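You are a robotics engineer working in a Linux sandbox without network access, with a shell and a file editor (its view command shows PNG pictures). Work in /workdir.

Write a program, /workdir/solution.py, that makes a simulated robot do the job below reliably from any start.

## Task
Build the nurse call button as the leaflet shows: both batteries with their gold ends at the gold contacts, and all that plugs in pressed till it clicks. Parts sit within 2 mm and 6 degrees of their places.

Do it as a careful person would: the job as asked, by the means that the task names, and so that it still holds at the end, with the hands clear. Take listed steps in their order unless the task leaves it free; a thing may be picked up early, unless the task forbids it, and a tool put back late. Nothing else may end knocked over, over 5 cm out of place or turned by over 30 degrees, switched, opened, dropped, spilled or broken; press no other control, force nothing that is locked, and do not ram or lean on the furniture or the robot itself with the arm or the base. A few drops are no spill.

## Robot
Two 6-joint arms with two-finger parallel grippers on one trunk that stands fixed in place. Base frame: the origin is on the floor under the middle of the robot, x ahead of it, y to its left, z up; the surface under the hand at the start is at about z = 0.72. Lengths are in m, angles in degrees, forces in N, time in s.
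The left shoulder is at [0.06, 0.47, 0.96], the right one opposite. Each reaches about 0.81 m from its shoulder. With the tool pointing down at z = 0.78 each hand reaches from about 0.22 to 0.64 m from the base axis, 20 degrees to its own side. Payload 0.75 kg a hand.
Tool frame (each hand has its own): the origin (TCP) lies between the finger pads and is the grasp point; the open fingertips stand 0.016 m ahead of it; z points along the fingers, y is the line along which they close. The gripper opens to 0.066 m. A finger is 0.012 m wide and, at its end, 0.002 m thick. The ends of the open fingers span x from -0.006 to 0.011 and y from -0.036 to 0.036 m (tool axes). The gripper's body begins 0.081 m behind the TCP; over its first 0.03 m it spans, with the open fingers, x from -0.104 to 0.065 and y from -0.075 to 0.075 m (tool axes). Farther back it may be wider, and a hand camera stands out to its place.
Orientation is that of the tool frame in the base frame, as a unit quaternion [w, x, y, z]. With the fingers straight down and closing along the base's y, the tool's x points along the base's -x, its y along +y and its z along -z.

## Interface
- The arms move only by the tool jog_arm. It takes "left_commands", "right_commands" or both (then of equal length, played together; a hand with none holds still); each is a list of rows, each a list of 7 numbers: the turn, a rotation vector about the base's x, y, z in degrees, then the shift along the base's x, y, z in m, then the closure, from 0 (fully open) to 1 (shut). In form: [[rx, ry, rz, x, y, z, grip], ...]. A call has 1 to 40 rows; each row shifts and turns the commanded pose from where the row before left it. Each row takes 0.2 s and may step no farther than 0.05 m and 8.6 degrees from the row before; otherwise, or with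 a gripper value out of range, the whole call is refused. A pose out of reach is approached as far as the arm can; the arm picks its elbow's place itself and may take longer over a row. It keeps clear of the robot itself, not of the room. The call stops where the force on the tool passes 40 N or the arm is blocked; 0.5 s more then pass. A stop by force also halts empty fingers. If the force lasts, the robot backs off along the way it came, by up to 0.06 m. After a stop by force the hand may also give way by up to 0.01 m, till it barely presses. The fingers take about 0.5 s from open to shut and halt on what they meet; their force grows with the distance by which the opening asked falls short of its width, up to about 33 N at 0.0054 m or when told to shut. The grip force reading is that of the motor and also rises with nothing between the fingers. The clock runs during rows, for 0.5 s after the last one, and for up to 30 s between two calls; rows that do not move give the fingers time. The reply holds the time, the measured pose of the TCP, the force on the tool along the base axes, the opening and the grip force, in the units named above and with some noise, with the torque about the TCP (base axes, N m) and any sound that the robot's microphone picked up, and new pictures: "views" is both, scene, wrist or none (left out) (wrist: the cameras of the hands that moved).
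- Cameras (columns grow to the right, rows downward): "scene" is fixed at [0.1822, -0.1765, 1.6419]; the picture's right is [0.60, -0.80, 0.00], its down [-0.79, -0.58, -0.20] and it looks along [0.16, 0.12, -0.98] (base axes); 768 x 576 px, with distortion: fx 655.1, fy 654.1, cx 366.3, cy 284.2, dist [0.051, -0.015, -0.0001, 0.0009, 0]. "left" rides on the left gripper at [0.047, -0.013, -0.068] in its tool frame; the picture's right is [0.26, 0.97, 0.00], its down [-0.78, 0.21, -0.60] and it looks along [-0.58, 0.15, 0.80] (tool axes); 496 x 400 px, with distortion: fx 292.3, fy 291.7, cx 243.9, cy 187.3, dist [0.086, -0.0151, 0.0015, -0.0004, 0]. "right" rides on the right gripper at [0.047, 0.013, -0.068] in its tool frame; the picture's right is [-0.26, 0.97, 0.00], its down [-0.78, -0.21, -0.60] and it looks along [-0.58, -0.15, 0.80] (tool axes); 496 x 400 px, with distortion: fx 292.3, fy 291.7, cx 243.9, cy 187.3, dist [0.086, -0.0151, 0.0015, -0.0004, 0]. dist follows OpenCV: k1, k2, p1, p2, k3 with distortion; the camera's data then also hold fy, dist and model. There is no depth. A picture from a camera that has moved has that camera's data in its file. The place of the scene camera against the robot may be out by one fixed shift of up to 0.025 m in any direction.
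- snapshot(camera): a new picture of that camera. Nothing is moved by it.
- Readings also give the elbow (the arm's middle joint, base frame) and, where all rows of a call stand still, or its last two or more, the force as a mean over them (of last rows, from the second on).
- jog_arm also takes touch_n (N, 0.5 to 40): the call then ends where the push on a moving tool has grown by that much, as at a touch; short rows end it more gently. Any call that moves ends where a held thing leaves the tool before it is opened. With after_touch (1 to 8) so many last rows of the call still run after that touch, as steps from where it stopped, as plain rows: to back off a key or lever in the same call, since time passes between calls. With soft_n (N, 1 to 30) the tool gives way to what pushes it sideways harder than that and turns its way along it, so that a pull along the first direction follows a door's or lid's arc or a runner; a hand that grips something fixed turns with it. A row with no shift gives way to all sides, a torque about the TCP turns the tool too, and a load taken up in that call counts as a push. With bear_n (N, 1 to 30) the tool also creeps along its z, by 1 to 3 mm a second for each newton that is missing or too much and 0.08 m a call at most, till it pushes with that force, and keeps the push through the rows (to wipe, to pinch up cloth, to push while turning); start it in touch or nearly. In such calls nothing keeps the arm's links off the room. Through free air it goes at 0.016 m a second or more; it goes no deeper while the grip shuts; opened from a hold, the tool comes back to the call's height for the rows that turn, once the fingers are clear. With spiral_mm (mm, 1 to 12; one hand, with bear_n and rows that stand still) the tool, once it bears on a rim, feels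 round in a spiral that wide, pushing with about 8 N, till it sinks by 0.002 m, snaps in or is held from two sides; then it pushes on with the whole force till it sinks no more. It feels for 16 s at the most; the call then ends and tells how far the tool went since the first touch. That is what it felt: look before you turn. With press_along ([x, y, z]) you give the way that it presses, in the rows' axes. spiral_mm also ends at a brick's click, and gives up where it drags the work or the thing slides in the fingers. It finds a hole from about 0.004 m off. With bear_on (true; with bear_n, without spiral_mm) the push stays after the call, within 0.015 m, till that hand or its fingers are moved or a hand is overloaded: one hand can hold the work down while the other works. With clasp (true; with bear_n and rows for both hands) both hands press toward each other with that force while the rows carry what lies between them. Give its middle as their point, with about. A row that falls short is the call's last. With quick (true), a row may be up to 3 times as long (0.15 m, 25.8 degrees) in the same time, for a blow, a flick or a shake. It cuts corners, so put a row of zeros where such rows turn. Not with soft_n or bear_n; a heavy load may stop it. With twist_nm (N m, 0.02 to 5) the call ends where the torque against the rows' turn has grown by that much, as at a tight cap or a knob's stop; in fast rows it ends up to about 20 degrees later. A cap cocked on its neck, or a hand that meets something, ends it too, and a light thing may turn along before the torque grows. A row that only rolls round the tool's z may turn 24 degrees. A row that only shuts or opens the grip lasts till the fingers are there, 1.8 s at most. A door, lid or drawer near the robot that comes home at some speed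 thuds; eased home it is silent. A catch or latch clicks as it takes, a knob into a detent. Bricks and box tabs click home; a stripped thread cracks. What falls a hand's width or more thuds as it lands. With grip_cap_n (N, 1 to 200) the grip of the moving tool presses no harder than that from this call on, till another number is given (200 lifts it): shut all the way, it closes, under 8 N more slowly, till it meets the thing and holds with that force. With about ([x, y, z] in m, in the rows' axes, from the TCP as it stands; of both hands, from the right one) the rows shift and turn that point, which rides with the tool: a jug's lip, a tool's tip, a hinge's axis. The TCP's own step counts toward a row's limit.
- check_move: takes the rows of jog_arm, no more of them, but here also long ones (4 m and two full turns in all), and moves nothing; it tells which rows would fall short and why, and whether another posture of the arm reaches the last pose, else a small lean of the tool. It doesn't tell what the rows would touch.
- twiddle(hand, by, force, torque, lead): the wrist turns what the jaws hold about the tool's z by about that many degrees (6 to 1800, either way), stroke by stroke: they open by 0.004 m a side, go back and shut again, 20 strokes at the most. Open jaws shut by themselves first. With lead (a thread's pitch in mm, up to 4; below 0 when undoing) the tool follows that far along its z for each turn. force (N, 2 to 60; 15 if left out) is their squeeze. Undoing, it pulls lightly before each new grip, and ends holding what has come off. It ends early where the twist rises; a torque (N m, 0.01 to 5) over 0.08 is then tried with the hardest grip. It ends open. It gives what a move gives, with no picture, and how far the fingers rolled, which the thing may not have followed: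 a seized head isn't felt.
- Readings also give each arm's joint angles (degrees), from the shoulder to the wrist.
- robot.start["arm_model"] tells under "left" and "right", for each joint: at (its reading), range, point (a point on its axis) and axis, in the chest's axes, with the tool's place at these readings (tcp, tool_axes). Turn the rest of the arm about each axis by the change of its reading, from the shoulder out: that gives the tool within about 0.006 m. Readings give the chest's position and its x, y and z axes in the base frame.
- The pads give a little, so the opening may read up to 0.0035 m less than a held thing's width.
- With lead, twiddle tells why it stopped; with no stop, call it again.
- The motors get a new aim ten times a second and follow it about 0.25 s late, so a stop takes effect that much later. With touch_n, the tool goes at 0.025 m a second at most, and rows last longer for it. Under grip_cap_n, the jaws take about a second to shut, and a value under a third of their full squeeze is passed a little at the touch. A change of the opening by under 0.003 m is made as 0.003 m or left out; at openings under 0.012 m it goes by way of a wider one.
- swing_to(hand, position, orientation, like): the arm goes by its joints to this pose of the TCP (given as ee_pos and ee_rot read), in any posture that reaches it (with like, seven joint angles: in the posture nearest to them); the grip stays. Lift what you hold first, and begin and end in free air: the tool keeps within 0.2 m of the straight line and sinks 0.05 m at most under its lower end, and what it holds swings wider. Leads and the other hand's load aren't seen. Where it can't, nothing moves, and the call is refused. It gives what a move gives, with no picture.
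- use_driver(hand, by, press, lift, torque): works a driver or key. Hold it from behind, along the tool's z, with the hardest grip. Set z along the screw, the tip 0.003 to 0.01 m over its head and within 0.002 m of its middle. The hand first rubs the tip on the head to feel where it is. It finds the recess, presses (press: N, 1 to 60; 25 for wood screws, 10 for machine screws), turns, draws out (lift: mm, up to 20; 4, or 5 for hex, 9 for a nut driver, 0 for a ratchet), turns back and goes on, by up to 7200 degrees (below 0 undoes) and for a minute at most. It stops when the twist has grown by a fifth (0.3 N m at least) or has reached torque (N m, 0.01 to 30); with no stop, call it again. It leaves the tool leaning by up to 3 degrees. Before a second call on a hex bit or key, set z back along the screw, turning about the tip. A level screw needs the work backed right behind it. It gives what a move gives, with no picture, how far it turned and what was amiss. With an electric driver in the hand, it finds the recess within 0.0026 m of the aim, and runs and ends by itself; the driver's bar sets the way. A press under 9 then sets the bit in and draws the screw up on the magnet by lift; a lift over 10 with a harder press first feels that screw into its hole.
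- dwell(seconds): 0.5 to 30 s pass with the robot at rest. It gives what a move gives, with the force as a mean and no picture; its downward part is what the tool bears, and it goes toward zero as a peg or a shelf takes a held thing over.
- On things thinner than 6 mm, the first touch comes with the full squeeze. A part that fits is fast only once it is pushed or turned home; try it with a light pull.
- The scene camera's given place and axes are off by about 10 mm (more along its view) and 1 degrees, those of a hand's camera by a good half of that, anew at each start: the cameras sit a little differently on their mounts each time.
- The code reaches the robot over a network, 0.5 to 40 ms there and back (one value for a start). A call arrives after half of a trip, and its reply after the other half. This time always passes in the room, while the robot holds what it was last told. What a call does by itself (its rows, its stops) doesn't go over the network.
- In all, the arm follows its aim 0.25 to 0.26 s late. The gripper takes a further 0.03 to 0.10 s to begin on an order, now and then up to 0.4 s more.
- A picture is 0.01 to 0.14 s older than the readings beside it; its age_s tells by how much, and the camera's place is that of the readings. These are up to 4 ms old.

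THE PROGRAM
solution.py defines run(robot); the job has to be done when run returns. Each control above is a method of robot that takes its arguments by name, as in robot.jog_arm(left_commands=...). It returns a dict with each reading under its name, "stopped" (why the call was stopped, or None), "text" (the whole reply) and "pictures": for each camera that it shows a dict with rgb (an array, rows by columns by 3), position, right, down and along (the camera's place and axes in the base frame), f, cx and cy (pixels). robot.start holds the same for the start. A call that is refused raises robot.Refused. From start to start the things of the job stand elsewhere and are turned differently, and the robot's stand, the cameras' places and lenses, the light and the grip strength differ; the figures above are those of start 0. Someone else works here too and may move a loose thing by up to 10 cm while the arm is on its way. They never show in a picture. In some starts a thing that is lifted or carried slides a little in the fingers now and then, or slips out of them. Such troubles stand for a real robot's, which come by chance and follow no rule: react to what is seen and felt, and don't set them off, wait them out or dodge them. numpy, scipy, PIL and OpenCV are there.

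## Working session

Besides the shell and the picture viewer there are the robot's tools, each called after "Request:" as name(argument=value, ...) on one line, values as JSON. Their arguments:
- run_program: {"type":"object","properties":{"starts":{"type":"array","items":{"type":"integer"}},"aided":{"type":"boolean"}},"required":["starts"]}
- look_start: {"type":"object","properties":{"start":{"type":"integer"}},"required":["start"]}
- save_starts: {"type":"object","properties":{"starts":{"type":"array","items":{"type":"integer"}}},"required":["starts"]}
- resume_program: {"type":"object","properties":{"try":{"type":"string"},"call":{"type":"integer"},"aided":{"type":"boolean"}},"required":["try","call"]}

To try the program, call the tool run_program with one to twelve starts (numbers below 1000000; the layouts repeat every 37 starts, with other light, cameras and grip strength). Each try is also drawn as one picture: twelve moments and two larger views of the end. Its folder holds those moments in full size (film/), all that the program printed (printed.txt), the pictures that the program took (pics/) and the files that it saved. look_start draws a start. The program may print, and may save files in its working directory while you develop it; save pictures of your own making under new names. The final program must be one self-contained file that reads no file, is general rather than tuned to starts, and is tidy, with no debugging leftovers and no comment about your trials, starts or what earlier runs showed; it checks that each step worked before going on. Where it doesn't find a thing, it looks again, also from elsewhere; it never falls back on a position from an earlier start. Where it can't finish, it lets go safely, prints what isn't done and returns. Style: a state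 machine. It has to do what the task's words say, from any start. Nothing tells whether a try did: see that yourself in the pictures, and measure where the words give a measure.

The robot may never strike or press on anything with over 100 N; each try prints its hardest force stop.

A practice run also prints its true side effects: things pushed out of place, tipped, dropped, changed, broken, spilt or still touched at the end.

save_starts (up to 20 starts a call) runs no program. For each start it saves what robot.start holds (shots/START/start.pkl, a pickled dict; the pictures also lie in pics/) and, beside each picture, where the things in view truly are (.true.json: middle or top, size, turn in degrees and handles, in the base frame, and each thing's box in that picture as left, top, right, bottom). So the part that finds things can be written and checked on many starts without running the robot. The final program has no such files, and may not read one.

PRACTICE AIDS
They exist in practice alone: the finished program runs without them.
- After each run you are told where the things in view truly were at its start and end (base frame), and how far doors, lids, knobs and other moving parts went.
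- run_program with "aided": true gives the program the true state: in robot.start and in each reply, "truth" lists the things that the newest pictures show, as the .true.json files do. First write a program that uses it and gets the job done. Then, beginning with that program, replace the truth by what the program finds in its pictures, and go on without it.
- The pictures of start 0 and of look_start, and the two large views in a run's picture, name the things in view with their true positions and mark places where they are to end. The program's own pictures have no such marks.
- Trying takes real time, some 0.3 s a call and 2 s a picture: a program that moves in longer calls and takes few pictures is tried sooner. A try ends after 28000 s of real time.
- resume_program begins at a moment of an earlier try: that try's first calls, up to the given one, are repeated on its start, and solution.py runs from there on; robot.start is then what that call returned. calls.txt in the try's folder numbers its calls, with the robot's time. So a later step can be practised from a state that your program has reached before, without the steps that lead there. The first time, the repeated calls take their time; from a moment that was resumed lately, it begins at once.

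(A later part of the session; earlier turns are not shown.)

```bash
cd /workdir && cat src/k_job.py
```

```text
# ---------------------------------------------------------------- the job

MOST_SETBACKS = 16
GRIP_FORCES, FINGERTIP_FORCES = (4, 8, 12, 16, 19, 22, 25, 27), (5, 10, 15, 19, 23, 26, 29, 32)
PRESS_OPENING = 8 * MM
# Where a part is aimed at one attempt after the other, in the tool's axes; a hand's camera judges x least well.
AIMS = np.array([(0, 0, 0), (-0.7, 0, 0), (1.2, 0, 0), (-1.6, 0, 0), (0, 1, 0), (0, -1, 0)]) * MM


def insertion_failed(heights):
    """Whether more force has stopped bringing a part deeper although it is not in, or the fingers slip past it."""
    on_rim = len(heights) > 3 and heights[-3] - heights[-1] < 0.5 * MM and heights[-1] > -1.5 * MM
    return on_rim or heights[-1] < -7 * MM


def press_failed(heights):
    """Whether the fingertips stay too high for a part that is in its place, or have come down beside it."""
    return len(heights) > 3 and heights[-1] > 5.5 * MM or heights[-1] < -4.5 * MM


class Job:
    """The state machine. Each state is a method that returns the next one; any Trouble leads to `recover`."""

    def __init__(self, robot):
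        self.rig = Rig(robot)
        self.scene, self.random = Scene(self.rig), np.random.default_rng(0)
        self.arm, self.part, self.grip, self.roll, self.target = self.rig.arms[0], None, None, None, None
        self.setbacks = self.relays = self.misses = self.touches = self.doubt = 0
        self.surveyed = self.perched = False
        self.cover, self.done, self.to_inspect = self.scene.parts[-1].host, [], []

    def run(self):
        state = self.get_ready
        while state:
            try:
                state = state()
            except Trouble as trouble:
                print(f"Setback: {trouble}.")
                self.setbacks += 1
                if isinstance(trouble, Slip) and self.arm.held:
                    self.lose()
                state = self.recover if self.setbacks <= MOST_SETBACKS else self.finish

    # ---- states

    def get_ready(self):
        for arm in self.rig.arms:
            self.scene.view(arm, self.rig.robot.start["pictures"][arm.side])
        return self.find_board

    def find_board(self):
        """Looks from above; failing that, again with the arms drawn back, and then with the hands' cameras."""
        camera = ("scene", "scene", "left", "right")[self.setbacks % 4]
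        for arm in self.rig.arms if self.setbacks else ():
            arm.anchor(parking(arm))
        mat = find_work_board(View(self.rig.call("snapshot", camera=camera)["pictures"][camera]))
        if mat is None:
            raise Trouble(f"the {camera} camera does not show the work board")
        self.scene.begin(mat)
        return self.survey

    def survey(self):
        """Each hand looks over its half of the work board, which also shows how its joint readings err."""
        scene, votes = self.scene, 0
        for arm, side in zip(self.rig.arms, (-1, 1)):
            tied = 0
            for x, y, distance in ((0.2, -0.05, 0.29), (0.1, -0.11, 0.24), (0.02, 0, 0.19)):
                view = self.observe(apply(scene.pose(scene.mat), (side * x, y, 0)), distance, arms=[arm], tries=30)
                if any(view.tied):
                    tied, votes = tied + 1, votes + leaflet_votes(scene, view)
                    place_leaflet(scene, votes)
                    review(scene, view)
            if not tied:
                raise Trouble(f"the {arm.side} hand does not find the work board")
        self.surveyed = True
        return self.next_part

    def next_part(self):
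        """Takes up the leaflet's next part. The circuit board is checked again after each part that it takes, and
        before the cover so is each part that the cover will hide."""
        parts, last = self.scene.parts, self.part
        part = next((part for part in parts if not part.seated), None)
        if last and last.seated and last not in self.done:
            self.done.append(last)
            self.to_inspect += parts[:parts.index(part)] if part is self.cover else [last.host] * (last.host is parts[0])
        inspect = len(self.to_inspect) > 0 and (last.seated or part is not last)
        if inspect:
            part = self.to_inspect.pop(0)
            part.seated = False
        if part is not self.part or inspect:
            self.part, self.setbacks, self.relays, self.touches = part, 0, 0, 0
        return self.finish if part is None else self.inspect if inspect else self.examine if part.known else self.search

    def search(self):
        """Looks where the part has been least looked for, then follows up its best likeness."""
        scene, part = self.scene, self.part
        grid = apply(scene.pose(scene.mat), FIELD_GRID[5::10, 5::10]).reshape(-1, 3)
        part.unseen = np.ones(len(grid)) * part.unseen / np.mean(part.unseen)
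        if part.sure:
            part.unseen += 8 * np.exp(-(norm(grid - scene.centre(part)) / 0.1) ** 2)
            part.sure = False
        for _ in range(3):
            best = (np.exp(-(norm(grid[:, None] - grid) / 0.07) ** 2) @ part.unseen).argmax()
            view = self.observe(grid[best], 0.2, self.askew(0.25))
            missed = np.clip((norm(grid - view.camera[:3, 3]) / 0.33) ** 6, 0.03, 0.8)
            part.unseen *= np.where(view.sees(grid, scene.bodies(), 30), missed, 1)
            part.unseen[norm(grid - grid[best]) < 0.04] *= 0.3
            review(scene, view)
            if part.known:
                return self.examine
        lead = best_lead(scene, part)
        if lead is None:
            part.ruled_out.clear()
            part.leads.clear()
            raise Trouble(f"the {part.name} is nowhere to be seen")
        scene.put(part, lead, spread(3, 5))
        return self.examine

    def examine(self):
        """Looks at the part from nearby, and from two more sides where its attitude is not plain."""
        scene, part = self.scene, self.part
        spot, distance = scene.centre(part), 0.118 + 1.5 * part.radius
        views = [self.observe(spot, distance, self.askew(0.12 * min(self.setbacks, 3)))]
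        part.known = locate(scene, part, views, spot, FAINT)
        T = scene.pose(part)
        if part.known and (part.shiny or not part.sure or tilt(T) > 20 * DEG):
            lying = 20 * DEG < tilt(T) < 160 * DEG
            axis = np.cross(UP, T[:3, 1]) + 0.1 * T[:3, 2] if part.shiny else T[:3, 2 if lying else 0]
            views += [self.observe(scene.centre(part), distance, UP + side * unit(axis * (1, 1, 0))) for side in (-0.85, 0.85)]
            part.known = locate(scene, part, views, scene.centre(part), (LIKELY + FOUND) / 2)
        if not part.known:
            part.ruled_out.append(spot)
            review(scene, views[0])
            raise Trouble(f"the {part.name} is not where it was")
        part.leads.clear()
        scene.track(views[-1], part)
        review(scene, views[0], part)
        return self.decide

    def decide(self):
        """Is the part home, in its place but askew or not yet pushed home, or still to be fetched?"""
        part = self.part
        aside, height, lean, turn = self.offset()
        part.clicked &= aside < 6 * MM
        if part.clicked:
            part.seated = abs(turn) < 3.2 * DEG or not part.topples or self.touches >= 3
        elif not part.clicks:
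            part.seated = aside < 1.6 * MM and height < 2 * MM and max(lean, abs(turn)) < 4 * DEG
        elif aside < 3 * MM and height < part.entry and max(lean, abs(turn)) < 15 * DEG and not self.perched:
            if self.touches < 4:
                return self.press
            part.seated = height < 2 * MM
        return self.next_part if part.seated else self.plan

    def plan(self):
        """Chooses hand and grip: straight to the part's place, or by way of rests where it can be taken anew."""
        part = self.part
        self.doubt = 0 if part.flat or part.clicked else 2.5
        self.misses, self.perched, self.touches = 0, False, self.touches + 1 if part.clicked else 0
        plan = self.best_plan()
        if not plan.steps:
            raise Trouble(f"no hand can take the {part.name} as it lies")
        self.arm, self.grip, self.scene.belief.value[part], self.roll = plan.step(0)
        return self.pick

    def pick(self):
        scene, part, arm, grip = self.scene, self.part, self.arm, self.grip

        def above(height):
            return raised(scene.pose(part) @ grip.tool @ self.roll, height)

        top = apply(scene.pose(part), part.points)[:, 2].max() - apply(above(0), FINGERTIP)[2]
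        arm.opening = WIDEST
        travel(scene, arm, above(top + 0.035))
        self.watch()
        arm.opening = widest(scene, part, grip, above(0), (7, 5, 3.5))
        arm.move(above(top + 0.007))
        self.watch()
        arm.settle(above(top + 0.003), 0.9 * MM)
        arm.move(above(0), 0.004)
        if norm(arm.settle(above(0), 0.6 * MM, 5)) > 3 * MM:
            raise Trouble(f"the fingers do not get round the {part.name}")
        arm.grip(max(grip.width - 7 * MM, 0))
        scene.take(arm, part, grip)
        if not self.holding():
            self.release()
            raise Trouble(f"the fingers did not close on the {part.name} as they should")
        if part.clicked:
            return self.straighten
        arm.rise(0.03)
        return self.deliver

    def straighten(self):
        """Turns a part that has clicked in askew, without lifting it."""
        scene, part = self.scene, self.part
        try:
            self.arm.move(nudge(scene.pose(part), np.r_[0, 0, 0, -UP * self.offset()[3]]) @ inv(scene.belief.value[part]))
        finally:
            self.release()
        return self.check

    def deliver(self):
        """Chooses where the part goes, as it now sits in the hand."""
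        scene, part, hold = self.scene, self.part, copy.copy(self.grip)
        if not self.watch() or self.misses == len(AIMS):
            self.doubt = np.inf
        hold.tool = inv(scene.belief.value[part])
        plan = self.best_plan((self.arm, hold))
        if not plan.steps:
            return self.put_away
        *_, place, play = plan.step(1)
        if len(plan.steps) == 2:
            self.target = inv(scene.seat(part)) @ place
            return self.approach
        self.target = inv(scene.pose(scene.mat)) @ place @ hold.tool @ play @ inv(hold.tool)
        self.target[2, 3] -= apply(self.target, part.points)[:, 2].min()
        return self.set_down

    def put_away(self):
        """Chooses a place for the held part that needs no knowledge of how it sits in the hand."""
        scene = self.scene
        self.target = inv(scene.pose(scene.mat)) @ let_down(scene, self.arm, self.part, gaping(self.grip, 1.5 * MM))
        return self.set_down

    def set_down(self):
        scene, arm = self.scene, self.arm

        def above(height):
            return raised(scene.pose(scene.mat) @ self.target, height) @ inv(scene.belief.value[self.part])

        travel(scene, arm, above(0.015))
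        self.watch()
        if norm(arm.settle(above(0.004), MM, 3)) > 5 * MM and self.setbacks < MOST_SETBACKS:
            raise Trouble(f"the {self.part.name} cannot be brought down there")
        arm.press(above(0), (2,), lambda heights: False)
        self.release()
        self.relays += 1
        self.setbacks += 1
        return self.examine

    def approach(self):
        travel(self.scene, self.arm, self.over_place(self.part.entry + 0.028))
        self.watch()
        return self.insert

    def insert(self):
        """Lines the part up with its place and pushes it in; where it meets the rim, aims anew."""
        part, arm = self.part, self.arm
        arm.move(self.over_place(part.entry + 0.005), 0.006)
        if not self.watch() and self.misses:
            return self.put_away
        T = self.over_place(part.entry + 1.2 * MM)
        if norm(gap(T, arm.tool())[3:]) > 8 * DEG or norm(arm.settle(T, 0.35 * MM)[:2]) > 2.5 * MM:
            self.misses += 1
            raise Trouble(f"the {part.name} cannot be lined up with its place")
        forces = (3, 6) if not part.clicks else GRIP_FORCES[:5] if part.topples else GRIP_FORCES
        self.push(self.over_place(min(part.entry - 2.5 * MM, 3.5 * MM) * part.clicks), forces, insertion_failed)
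        if part.clicked or self.watch() and self.stands_in_place():
            self.release()
            return self.check
        self.misses += 1
        if self.misses == len(AIMS):
            raise Trouble(f"the {part.name} does not go in")
        return self.insert

    def press(self):
        """Pushes the part home with the fingertips."""
        scene, part = self.scene, self.part
        x = (0, 0.55, -0.45)[self.touches % 3] * part.radius * (not part.topples)
        top = part.points[norm(part.points[:, :2]) > 0.49 * PRESS_OPENING, 2].max()
        touches = np.array([grip.tool for grip in grips(0, (x / MM, 0, top / MM), range(0, 360, 15), lean=54)])
        tools, bodies = scene.seat(part) @ touches, scene.obstacles(part)
        (index, _), arm = min(((best_pose(arm, tools, PRESS_OPENING, bodies, aslant(part, tools), 200), arm)
                               for arm in self.rig.arms), key=lambda option: option[0][1])
        self.touches += 1
        if index is None:
            raise Trouble(f"no hand can press the {part.name}")
        height = max(self.offset()[1], 0)
        self.arm, arm.opening = arm, PRESS_OPENING
        travel(scene, arm, raised(tools[index], height + 0.018))
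        scene.look(arm)
        arm.settle(raised(scene.seat(part) @ touches[index], height + 0.007), 0.6 * MM)
        self.perched = self.push(scene.seat(part) @ touches[index], FINGERTIP_FORCES, press_failed) and not part.clicked
        arm.rise(0.03)
        if self.perched:
            scene.put(part, raised(scene.seat(part), part.entry), spread(1.5, 4), part.host)
            raise Trouble(f"the {part.name} does not stand as it should to be pushed home")
        return self.check

    def check(self):
        """Looks whether the part that the hand has just left sits in its place."""
        self.arm.grip(WIDEST, 0.03)
        seen = self.seen_in_place(self.scene.look(self.arm))
        return self.decide if seen and (self.part.clicked or self.stands_in_place()) else self.inspect

    def inspect(self):
        """The same from above, and if need be from other sides."""
        part = self.part
        if part.clicked:
            self.scene.put(part, self.scene.seat(part), spread(0.5, 1), part.host)
        for slant in (0, 0.25, 0.35):
            if self.seen_in_place(self.observe(self.scene.centre(part), 0.11 + part.radius, self.askew(slant))):
                return self.decide
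        return self.examine

    def recover(self):
        """Gets the hand clear of the work and takes the job up again."""
        if not self.surveyed:
            return self.find_board
        arm = self.arm
        if arm.held and arm.held.clicked:
            self.scene.let_go(arm.held)
        if not arm.held and arm.opening < arm.gap - 2 * MM:
            arm.grip(min(arm.gap + 6 * MM, WIDEST))
        low = self.scene.pose(self.scene.mat)[2, 3] + 0.06 - apply(arm.tool(), FINGERTIP)[2]
        if low > 0:
            arm.rise(min(low, 0.015) if arm.held else low)
        return self.deliver if arm.held else self.next_part

    def finish(self):
        for step in (self.empty_hand, *[functools.partial(park, self.scene, arm) for arm in self.rig.arms]):
            for _ in range(3 * self.surveyed):
                try:
                    step()
                    break
                except Trouble as trouble:
                    print(f"Setback: {trouble}.")
        left = [part.name for part in self.scene.parts if not part.seated]
        silent = [part.name for part in self.scene.parts if part.seated and part.clicks and not part.clicked]
        print(f"Not done: {', '.join(left)} not fitted." if left else "The call button is built.")
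        if silent:
            print(f"Not sure: no click was heard from {', '.join(silent)}.")

    # ---- steps that the states share

    def observe(self, spot, distance, direction=UP, arms=None, tries=4):
        self.arm, tool = vantage(self.scene, arms or self.rig.arms, spot, distance, direction)
        self.arm.opening = WIDEST
        travel(self.scene, self.arm, tool)
        return self.scene.survey(self.arm, tries)

    def best_plan(self, held=None):
        luck = functools.partial(self.random.exponential, 0.4 * min(self.setbacks, 5))
        return Plan(self.scene, self.part, luck, 2 + 2 * self.relays, self.doubt, held)

    def askew(self, amount):
        return UP + self.random.normal(0, amount, 3) * (1, 1, 0)

    def watch(self):
        """Looks where the part is now, before the fingers or between them; returns whether that shows."""
        scene, part = self.scene, self.part
        if part.holder and not self.holding(4 * MM):
            raise Slip(f"the {part.name} is no longer in the hand")
        view = scene.look(self.arm)
        for amount in (0.7, 4):
            if part.holder:
                scene.slide(part, amount)
            else:
                scene.belief.loosen(part, spread((amount, amount, amount / 3), (0, 0, amount)))
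            if scene.track(view, part, 10).good:
                return True
        if not part.holder:
            raise Trouble(f"the {part.name} is not where it was")
        return False

    def seen_in_place(self, view):
        scene, part = self.scene, self.part
        home = part.clicked or not part.clicks
        height = 0 if home else np.clip(self.offset()[1], 0, part.entry)
        noise = spread((0.6, 0.6, 1 if part.clicked else 2), (1.5, 1.5, 4) if home else 3)
        scene.put(part, raised(scene.seat(part), height), noise, part.host)
        part.flat = part.sure = False
        result = scene.track(view, part, 10)
        return result.good and (home or result.support > 0.7 and self.offset()[1] > -2 * MM)

    def stands_in_place(self):
        """Whether the part is far enough in its place to stay there by itself."""
        aside, height, lean, _ = self.offset()
        return aside < 3 * MM and -3 * MM < height < self.part.steady and lean < (12 if self.part.clicks else 3) * DEG

    def holding(self, tolerance=2.2 * MM):
        return abs(self.arm.gap + 1.1 * MM - self.grip.width) < tolerance

    def offset(self):
        """How far the part is beside and above its place, and how far it leans and is turned from it."""
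        part, T = self.part, self.scene.pose(self.part)
        seats = self.scene.seat(part) @ part.alike
        seat = seats[np.argmax((seats[:, :3, :3] * T[:3, :3]).sum((1, 2)))]
        shift = apply(T - seat, part.centre)
        turn = seat[:3, :3].T @ gap(T, seat)[3:]
        if len(part.alike) > 4:
            turn -= unit(rotvec(part.alike[1])) * (unit(rotvec(part.alike[1])) @ turn)
        turn = seat[:3, :3] @ turn
        return norm(shift[:2]), shift[2], norm(turn[:2]), turn[2]

    def over_place(self, height):
        """The tool's pose that holds the part so high over its place."""
        scene, part = self.scene, self.part
        return raised(scene.seat(part) @ self.target, height) @ inv(scene.belief.value[part]) @ pose(AIMS[self.misses])

    def push(self, T, forces, stuck):
        """Pushes until there is a click or the heights show the part to be `stuck`, which is returned."""
        clicks = self.rig.clicks
        try:
            return stuck(self.arm.press(T, forces, lambda heights: self.rig.clicks > clicks or stuck(heights)))
        finally:
            self.part.clicked |= self.rig.clicks > clicks
            self.scene.jostle()

    def release(self):
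        self.scene.let_go(self.part)
        self.arm.grip(widest(self.scene, self.part, self.grip, self.arm.tool(), (8, 6, 4.5, 3.5, 2.5)))
        self.arm.rise(0.032)

    def lose(self):
        """Takes a part that has left the fingers to lie below them."""
        scene, part = self.scene, self.part
        centre, turn = scene.centre(part), scene.pose(part)[:3, :3]
        centre[2] = min(centre[2], Ground(scene, part).rest(part, centre, turn)[0])
        scene.put(part, pose(centre - turn @ part.centre, turn), spread(5, 5))

    def empty_hand(self):
        if self.arm.held:
            self.put_away()()


def run(robot):
    Job(robot).run()
```

```bash
cd /workdir && cat src/f_arm.py src/h_scene.py src/e_belief.py
```

```text
# ---------------------------------------------------------------- the arms

UPPER_ARM, FOREARM, HAND = np.array([0.05955, 0, 0.3]), 0.3, 0.1998
DOWN = np.diag([-1.0, 1.0, -1.0])
JOINT_LOW, JOINT_HIGH = np.array([[-150, -60, 24, -125, 16, -168], [150, 67, 165, 125, 120, 168]]) * DEG
JOINT_SPARE = np.array([5, 1.3, 3, 10, 2, 2]) * DEG
JOINT_ERROR = np.array([0.9, 0.5, 0.5, 2.3, 1.0, 3.2]) * DEG
JOINT_SLACK = np.array([0.06, 0.05, 0.05, 0.2, 0.2, 0.2]) * DEG
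STIFFNESS = np.array([43, 265, 227, 10, 37, 10.0])
LEARNING = np.array([0.5, 0.4, 0.15, 0.1, 0.05, 0.1])
JOINT_SETS = np.array([(1, 1, 0, 0, 1, 0), (1, 1, 0, 1, 1, 1), (1, 1, 1, 1, 1, 1)])
LEAST_STEP = np.array([0.03, 0.05, 0.1, 0.2, 0.3, 0.3]) * DEG


class Trouble(Exception):
    """A step that did not work out; the job decides how to go on."""


class Slip(Trouble):
    """The held part has left the fingers."""


def arm_pose(shoulder, q, jacobian=False):
    turns = [rot_z(q[0])]
    for rot, angle in zip((rot_y, rot_y, rot_z, rot_y, rot_z), q[1:]):
        turns.append(turns[-1] @ rot(angle))
    elbow = shoulder + turns[1] @ UPPER_ARM
    wrist = elbow + turns[2][:, 2] * FOREARM
    T = pose(wrist + turns[5][:, 2] * HAND, turns[5])
    if not jacobian:
        return T
    axes = np.array([turn[:, k] for turn, k in zip(turns, (2, 1, 1, 2, 1, 2))])
    return np.c_[np.cross(axes, T[:3, 3] - np.array([shoulder, shoulder, elbow, wrist, wrist, wrist])), axes].T


def arm_joints(shoulder, T):
    """The elbow-up joint angles for one tool pose or a stack of them; the arm is stretched where it falls short."""
    R = T[..., :3, :3]
    x, y, z = np.moveaxis(T[..., :3, 3] - R[..., 2] * HAND - shoulder, -1, 0)
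    upper, crank = norm(UPPER_ARM), np.arctan2(UPPER_ARM[0], UPPER_ARM[2])
    bend = np.arccos(np.clip((x * x + y * y + z * z - upper ** 2 - FOREARM ** 2) / (2 * upper * FOREARM), -1, 1))
    waist = np.arctan2(y, x)
    lift = np.arctan2(np.hypot(x, y), z) - np.arctan2(FOREARM * np.sin(bend), upper + FOREARM * np.cos(bend))
    c, s, cp, sp = np.cos(waist), np.sin(waist), np.cos(lift + bend), np.sin(lift + bend)
    M = np.stack([np.stack(row, -1) for row in ((c * cp, s * cp, -sp), (-s, c, 0 * c), (c * sp, s * sp, cp))], -2) @ R
    return np.stack([waist, lift - crank, bend + crank, np.arctan2(M[..., 1, 2], M[..., 0, 2]),
                     np.arccos(np.clip(M[..., 2, 2], -1, 1)), np.arctan2(M[..., 2, 1], -M[..., 2, 0])], -1)


def sag(q):
    """How far each joint's command must lie from it to bear the arm's weight."""
    upper, fore = np.sin(q[1] + 0.196), np.sin(q[1] + q[2])
    return np.array([0, 0.4 - 0.44 * upper - 1.48 * fore, -0.5 * fore, 0, 0, 0]) * DEG


def friction(q):
    """How much farther it must lie to make the joint move."""
    return np.array([0.25, 0.31 + 0.55 * abs(np.sin(q[1] + 0.196)), 0.33, 0.14, 0.14, 0.25]) * DEG


class Arm:
    """One arm: where its tool and camera truly are, and moves that make up for its soft, sticky joints."""

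    def __init__(self, rig, side):
        self.rig, self.side, self.belief = rig, side, rig.belief
        start = rig.robot.start
        self.shoulder = start["chest position"] + start["arm_model"][side]["point"][1] @ np.array(start["chest axes"])
        self.keys = [(side, name) for name in ("stand", "errors", "slack", "mount")]
        self.stand, self.errors, self.slack, self.mount = self.keys
        self.belief.define(self.stand, lambda: pose(self.shoulder), [], spread((2.5, 2, 1.5), (0.2, 0.25, 0.1)))
        self.belief.define(self.errors, lambda: np.zeros(6), [], np.diag(JOINT_ERROR ** 2))
        self.belief.define(self.slack, lambda: np.zeros(6), [], np.diag(JOINT_SLACK ** 2))
        self.joints = None
        self.read(start)
        mount = inv(self.reading) @ View(start["pictures"][side]).read
        self.belief.define(self.mount, lambda: mount, [], spread((4.5, 4.5, 6), 0.5))
        self.command, self.anchored = self.reading, False
        self.opening, self.held = WIDEST, None
        self.drag, self.lead = np.zeros(6), np.zeros((2, 6))
        self.berth, self.calibrations = 4 * MM, 0
        self.purple = np.array([4.36, 0.01, 0.49], np.float32)

    def read(self, reply):
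        w, x, y, z = reply[self.side + "_ee_rot"]
        self.reading = pose(reply[self.side + "_ee_pos"], Rotation.from_quat((x, y, z, w)).as_matrix())
        joints = arm_joints(self.shoulder, self.reading)
        if self.joints is not None:
            self.belief.fade(self.slack, np.exp(-np.abs(joints - self.joints) / (12 * DEG)), JOINT_SLACK)
        self.joints, self.gap = joints, reply[self.side + "_finger_gap"]

    def error(self):
        return self.belief.value[self.errors] + self.belief.value[self.slack]

    def tool(self, joints=None):
        """Where the tool truly is, or would be at other joint readings."""
        return self.belief.value[self.stand] @ arm_pose(0, (self.joints if joints is None else joints) + self.error())

    def camera(self):
        return self.tool() @ self.belief.value[self.mount]

    def solve(self, T):
        """The joint readings at which the tool truly has the pose T."""
        return arm_joints(0, inv(self.belief.value[self.stand]) @ T) - self.error()

    def reach(self, T):
        """The same, kept within the joints' ranges."""
        return np.clip(self.solve(T), JOINT_LOW - JOINT_SPARE, JOINT_HIGH + JOINT_SPARE)

    def anchor(self, T):
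        """Swings to a pose in free air, which also tells exactly what the arm is commanded to do."""
        q = self.reach(T) + sag(self.reach(T))
        command = arm_pose(self.shoulder, q)
        x, y, z, w = Rotation.from_matrix(command[:3, :3]).as_quat()
        like = q / DEG * ((-1, 1, 1, -1, 1, -1) if self.side == "left" else 1)
        reply = self.rig.call("swing_to", hand=self.side, position=command[:3, 3].tolist(),
                              orientation=np.array([w, x, y, z]).tolist(), like=np.insert(like, 2, 0).tolist())
        self.command, self.anchored, self.drag = command, True, np.zeros(6)
        self.heed(reply)

    def heed(self, reply):
        """Raises what went wrong in a move; what the arm is commanded to do is then known only roughly."""
        short = "out of reach" in reply["text"]
        if not short and not reply["stopped"]:
            return
        self.command = arm_pose(self.shoulder, self.joints + sag(self.joints))
        self.anchored, self.drag = False, np.zeros(6)
        if "robot's body" in reply["text"]:
            self.berth += 2 * MM
        if "left the tool" in (reply["stopped"] or ""):
            raise Slip(f"the part slipped out of the {self.side} hand")
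        raise Trouble(f"the {self.side} arm " + ("fell short" if short else "was stopped"))

    def send(self, commands, openings=None):
        """Plays joint commands as rows, split where a step would be too long."""
        rows, q = [], arm_joints(self.shoulder, self.command)
        for k, target in enumerate(commands):
            self.opening = self.opening if openings is None else openings[k]
            closure = float(np.clip(1 - self.opening / WIDEST, 0, 1))
            for n in range(1, 99):
                poses = [self.command] + [arm_pose(self.shoulder, q + (target - q) * (i + 1) / n) for i in range(n)]
                steps = np.array([gap(b, a) for a, b in zip(poses, poses[1:])])
                if norm(steps[:, :3]).max() < 0.045 and norm(steps[:, 3:]).max() < 8.3 * DEG:
                    break
            rows += [[*(step[3:] / DEG).tolist(), *step[:3].tolist(), closure] for step in steps]
            self.command, q = poses[-1], target
        for first in range(0, len(rows), 40):
            self.heed(self.rig.call("jog_arm", views="none", **{self.side + "_commands": rows[first:first + 40]}))

    def drive(self, q, push=0):
        """The command that brings the joints to q against weight and friction, and pushes down with `push` newtons."""
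        lead = friction(q) + np.where(self.drag > 0, *self.lead)
        return q + sag(q) + lead * self.drag - arm_pose(self.shoulder, q, True)[2] * push / STIFFNESS

    def follow(self, path, rest=1):
        """Moves through a list of joint readings."""
        commands, last = [], self.joints
        for q in path:
            self.drag = np.clip(self.drag + (q - last) / (0.1 * DEG), -1, 1)
            commands.append(self.drive(q))
            last = q
        self.send(commands + commands[-1:] * rest)

    def line(self, T, step=0.012):
        """Joint readings along the straight way to the pose T."""
        here = self.tool()
        way = gap(T, here)
        n = int(max(norm(way[:3]) / step, norm(way[3:]) / (6 * DEG))) + 1
        return [self.reach(nudge(here, way * (k + 1) / n)) for k in range(n)]

    def move(self, T, step=0.012):
        self.follow(self.line(T, step))

    def rise(self, height):
        self.move(raised(self.tool(), height), 0.006)

    def correct(self, T):
        """One small step toward the pose T; returns the joint readings aimed at. The arm aims its elbow and its
        rolls coarsely, so they are left at rest where the other joints will do."""
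        here, weights = self.tool(), 1 / np.r_[np.full(3, 0.1 * MM), np.full(3, 0.9 * DEG)]
        miss = gap(T @ pose(FINGERTIP), here @ pose(FINGERTIP)) * weights
        J = arm_pose(self.shoulder, self.joints + self.error(), True)
        J[:3] += np.cross(J[3:].T, here[:3, :3] @ FINGERTIP).T
        for used in JOINT_SETS:
            A = J * weights[:, None] * used
            step = np.linalg.solve(A.T @ A + np.eye(6) / (10 * DEG) ** 2, A.T @ miss)
            if norm(A @ step - miss) < 1:
                break
        goal = np.clip(self.joints + step, JOINT_LOW - JOINT_SPARE, JOINT_HIGH + JOINT_SPARE)
        self.drag = np.where(np.abs(step) > LEAST_STEP, np.sign(step), 0)
        self.send([self.drive(goal)] * 2)
        return goal

    def settle(self, T, tolerance, tries=8):
        """Corrects until the fingertips are where the pose T puts them, learning each joint's friction in either
        direction on the way; returns the miss that is left."""
        lead = self.lead
        for attempt in range(tries + 1):
            miss = apply(T - self.tool(), FINGERTIP)
            near = norm(miss * (1, 1, 0.5)) < tolerance * (1 + attempt / 6)
            if attempt == tries or near and norm(gap(T, self.tool())[3:]) < 1.2 * DEG:
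                break
            lesson = (self.correct(T) - self.joints) * LEARNING * np.array([self.drag > 0, -1.0 * (self.drag < 0)])
            self.lead = np.clip(self.lead + np.clip(lesson, -0.2 * DEG, 0.2 * DEG), -0.4 * DEG, 0.5 * DEG)
        if norm(miss) > 2.5 * MM:
            self.lead = lead
        return miss

    def press(self, T, forces, enough):
        """Goes down to the pose T and pushes on, harder step by step and keeping the wrist from bending, until
        `enough(heights)` for the fingertips' heights over T so far; then takes the force off. Returns the heights."""
        bend, heights = np.zeros(6), []
        try:
            self.correct(T)
            for force in forces:
                heights.append(apply(self.tool() - T, FINGERTIP)[2])
                if enough(heights):
                    break
                off = self.tool()[:3, 3] - T[:3, 3]
                level = pose(T[:3, 3] + np.r_[np.clip(off[:2], -1.5 * MM, 1.5 * MM), off[2]], T[:3, :3])
                bend[3:] = np.clip(bend + 0.6 * (self.reach(level) - self.joints), -3 * DEG, 3 * DEG)[3:]
                self.drag = np.sign(self.reach(raised(level, -MM)) - self.reach(level)) * (1, 1, 1, 0, 0, 0)
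                command = self.drive(self.reach(raised(level, -MM)), force) + bend
                command = np.clip(command, JOINT_LOW - 2 * JOINT_SPARE, JOINT_HIGH + 2 * JOINT_SPARE)
                self.send([(command + arm_joints(self.shoulder, self.command)) / 2] + [command] * 3)
        except Slip:
            raise
        except Trouble:
            pass
        self.drag = np.zeros(6)
        self.send([self.drive(self.joints, 2)] * 2)
        return heights

    def grip(self, opening, pace=0.0032):
        steps = np.linspace(self.opening, opening, max(int(abs(opening - self.opening) / pace), 1) + 1)[1:]
        self.send([arm_joints(self.shoulder, self.command)] * (len(steps) + 1), [*steps, opening])


class Rig:
    """The robot: passes calls on, keeps both arms' readings and counts the clicks that it hears."""

    def __init__(self, robot):
        self.robot, self.belief, self.clicks = robot, Belief(), 0
        self.arms = [Arm(self, side) for side in ("left", "right")]

    def call(self, control, **arguments):
        try:
            reply = getattr(self.robot, control)(**arguments)
        except self.robot.Refused as refusal:
            raise Trouble(f"{control} was refused: {refusal}") from refusal
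        for arm in self.arms:
            if arm.side + "_ee_pos" in reply:
                arm.read(reply)
        self.clicks += any(word in str(reply.get("heard")) for word in ("snap", "click"))
        return reply


# ---------------------------------------------------------------- keeping track of the scene

class Scene:
    """Where the things are. A loose thing's pose is kept in the base frame, a held one's in its hand's, and one
    that is fast in its host goes with the host."""

    def __init__(self, rig):
        self.rig, self.belief = rig, rig.belief
        self.things = job_things()
        self.mat, self.leaflet, self.back, *self.parts = self.things
        self.leaflet.place = pose(LEAFLET_PLACE)

    def fast(self, thing):
        return thing is self.leaflet or thing.seated and thing.clicks

    def pose(self, thing):
        if self.fast(thing):
            return self.seat(thing)
        return thing.holder.tool() @ self.belief.value[thing] if thing.holder else self.belief.value[thing]

    def keys(self, thing):
        return self.keys(thing.host) if self.fast(thing) else [thing] + (thing.holder.keys[:-1] if thing.holder else [])

    def seat(self, part):
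        return self.pose(part.host) @ part.place

    def centre(self, thing):
        return apply(self.pose(thing), thing.centre)

    def loose(self):
        return [part for part in self.parts if not part.seated and not part.holder]

    def bodies(self, *without):
        return [(t.solids, self.pose(t)) for t in self.things if t.known and t not in without] + [(PLATFORM, pose())]

    def obstacles(self, *without):
        return self.bodies(self.leaflet, *without) + [(KEEP_OUT, self.pose(self.leaflet)), (MAT_BERTH, self.pose(self.mat))]

    def begin(self, mat):
        self.belief.define(self.mat, lambda: mat, [], spread((16, 16, 3), (0.1, 0.1, 1.5)))
        self.mat.known = self.leaflet.known = True
        self.put(self.back, mat, spread((0.7, 0.7, 0.1), (0.1, 0.1, 0.5)))

    def put(self, thing, T, noise, on=None):
        """Takes the thing to lie at T, as surely as `noise` says against the thing `on` which it rests."""
        on = on or self.mat
        local = inv(self.pose(on)) @ T
        self.let_go(thing)
        self.belief.define(thing, lambda: self.pose(on) @ local, self.keys(on), noise)
        thing.known = True

    def take(self, arm, part, grip):
        """The part is now between the fingers, which have centred it and more or less turned it to face them."""
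        self.belief.define(part, lambda: inv(arm.tool()) @ self.pose(part), arm.keys[:-1] + [part], 0)
        tips = grip.tool @ pose(FINGERTIP)
        held = self.belief.value[part] @ tips
        step = gap(pose(FINGERTIP), held) * (0, 1, 0, 0.6, 0, 1)
        self.belief.value[part] = nudge(held, step) @ inv(tips)
        self.belief.loosen(part, spread(0, (step[3] / DEG, 0, 0)))
        part.holder, arm.held = arm, part
        self.slide(part, 1)

    def slide(self, part, amount):
        """Allows for the held part having slid or turned between the fingers, by about `amount` millimetres."""
        H = self.belief.value[part]
        lever = np.eye(6)
        lever[:3, 3:] = np.cross(np.eye(3), H[:3, 3] - FINGERTIP).T
        self.belief.loosen(part, lever @ spread((0.8, 0.25, 1), (0.3, 0.7, 0.4)) @ lever.T * amount ** 2)

    def let_go(self, part):
        if part.holder:
            self.belief.define(part, lambda: self.pose(part), self.keys(part), 0)
            part.holder.held = part.holder = None

    def jostle(self):
        """Allows for the work having shifted under a push."""
        for thing in (self.mat, self.back, self.parts[0]):
            if thing.known and not thing.holder:
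                self.belief.loosen(thing, spread((0.8, 0.8, 0.03), (0.02, 0.02, 0.25)))

    def view(self, arm, picture=None):
        view = View(picture or self.rig.call("snapshot", camera=arm.side)["pictures"][arm.side])
        view.arm, view.camera = arm, arm.camera()
        view.fingers = finger_solids(arm.gap)
        if arm.calibrations < 3 and arm.opening == WIDEST:
            arm.calibrations += self.calibrate(view)
        view.hide([(view.fingers, arm.tool())])
        return view

    def look(self, arm, tries=3):
        """A new picture, tied to the work board, the back and the circuit board on it."""
        view = self.view(arm)
        marks = [self.mat, self.back] + [part for part in self.parts if part.seated and not part.topples and part.radius > 0.04]
        view.tied = [self.track(view, thing, tries).good for thing in marks]
        view.local = inv(self.pose(self.mat)) @ view.camera
        return view

    def survey(self, arm, tries=4):
        """The same, made ready for finding parts by their colours."""
        view = self.look(arm, tries)
        arm.purple = view.read_colours(self.bodies(), arm.purple)
        return view

    def measure(self, view, solids, others, locate, keys, tries, least=0.5, floor=0.15):
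        """Fits solids to the picture, whose pose `locate` gives from the keys, and learns from it if they are there."""
        arm = view.arm
        camera = view.camera = arm.camera()
        frame, H = self.belief.linearise(lambda: camera @ inv(arm.camera()) @ locate(), {*arm.keys, *keys})
        doubt = H @ self.belief.cov @ H.T + spread(floor, 0.15)
        prior = np.linalg.inv(doubt)
        points = apply(frame @ solids[0].frame, CUBE * solids[0].half)
        draws = np.random.default_rng(0).multivariate_normal(np.zeros(6), doubt, max(tries, 8))
        blur = np.median([norm(view.project(apply(nudge(frame, d) @ inv(frame), points)) - view.project(points))
                          for d in draws])
        reaches = [reach for reach in (24, 14, 8) if reach < 4 * blur + 1] + [5, 3, 2]
        best = Fit(frame)
        for k in range(tries):
            result = fit(view, solids, others, frame, prior, reaches, start=nudge(frame, 1.5 * draws[k] * (k > 0)))
            best = max(best, result, key=lambda option: option.merit)
            if k >= blur - 4 and (best.support > 0.8 or not best.expected):
                break
        step = gap(best.frame, frame)
        best.surprise = np.sqrt(step @ prior @ step)
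        plain = best.support > 0.75 and best.found > 50
        best.good = best.support >= least and best.found >= 10 and (best.surprise < 6 or plain)
        if best.good:
            if best.surprise > 4:
                self.belief.doubt(H, step, prior)
            pull = best.information @ step + (prior @ step if best.surprise <= 4 else 0)
            self.belief.update(H, best.information, pull, spread(floor, 0.15))
            view.camera = arm.camera()
        return best

    def track(self, view, thing, tries=6):
        solids, own, floor = (MAT + BACK[:1], self.back, 0.8) if thing is self.mat else (thing.solids, thing, 0.15)
        others = self.bodies(thing, own) + [(view.fingers, view.arm.tool())]
        return self.measure(view, solids, others, lambda: self.pose(thing), self.keys(thing), tries, floor=floor)

    def calibrate(self, view):
        """Finds how the camera sits on its hand from the outlines of the open fingers."""
        arm = view.arm
        backdrop = [([box("table", 0, 0, (300, 310), 3000, 3000)], arm.camera())]
        return self.measure(view, view.fingers, backdrop, arm.tool, [], tries=40, least=0.75).good


# ---------------------------------------------------------------- what is known, and how well

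def moved(value, step):
    return nudge(value, step) if value.ndim == 2 else value + step


class Belief:
    """An extended Kalman filter over poses and joint errors, six numbers to a key."""

    def __init__(self):
        self.value, self.slot, self.cov = {}, {}, np.zeros((0, 0))

    def linearise(self, function, keys):
        """The pose that `function` gives now, and how it depends on the keys."""
        base, H = function(), np.zeros((6, len(self.cov)))
        for key in keys:
            kept = self.value[key]
            for i, step in enumerate(1e-5 * np.eye(6)):
                self.value[key] = moved(kept, step)
                H[:, self.slot[key].start + i] = gap(function(), base) / 1e-5
            self.value[key] = kept
        return base, H

    def define(self, key, function, keys, noise):
        """Makes `key` what `function` gives from `keys`, with new errors of covariance `noise`."""
        if key not in self.slot:
            self.slot[key] = slice(len(self.cov), len(self.cov) + 6)
            self.cov = np.pad(self.cov, (0, 6))
        self.value[key], H = self.linearise(function, keys)
        slot, cross = self.slot[key], H @ self.cov
        self.cov[slot], self.cov[:, slot] = cross, cross.T
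        self.cov[slot, slot] = cross @ H.T + noise

    def loosen(self, key, noise):
        self.cov[self.slot[key], self.slot[key]] += noise

    def fade(self, key, keep, sigma):
        """Lets an error that comes and goes forget all but the share `keep` of itself."""
        slot = self.slot[key]
        self.value[key] = self.value[key] * keep
        self.cov[slot] *= keep[:, None]
        self.cov[:, slot] *= keep
        self.loosen(key, np.diag((1 - keep ** 2) * sigma ** 2))

    def doubt(self, H, step, prior):
        """Widens the covariance along the errors that would explain a surprising measured `step`."""
        errors = self.cov @ H.T @ prior @ step
        self.cov += np.outer(errors, errors)

    def update(self, H, information, pull, floor):
        """Takes in a measurement in information form, trusted no better than the covariance `floor`."""
        soften = np.linalg.inv(np.eye(6) + information @ floor)
        information, pull = soften @ information, soften @ pull
        cross = self.cov @ H.T
        gain = cross @ np.linalg.inv(np.eye(6) + information @ H @ cross)
        step = gain @ pull
        self.cov -= gain @ information @ cross.T
        self.cov = (self.cov + self.cov.T) / 2
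        for key, slot in self.slot.items():
            self.value[key] = moved(self.value[key], step[slot])
```

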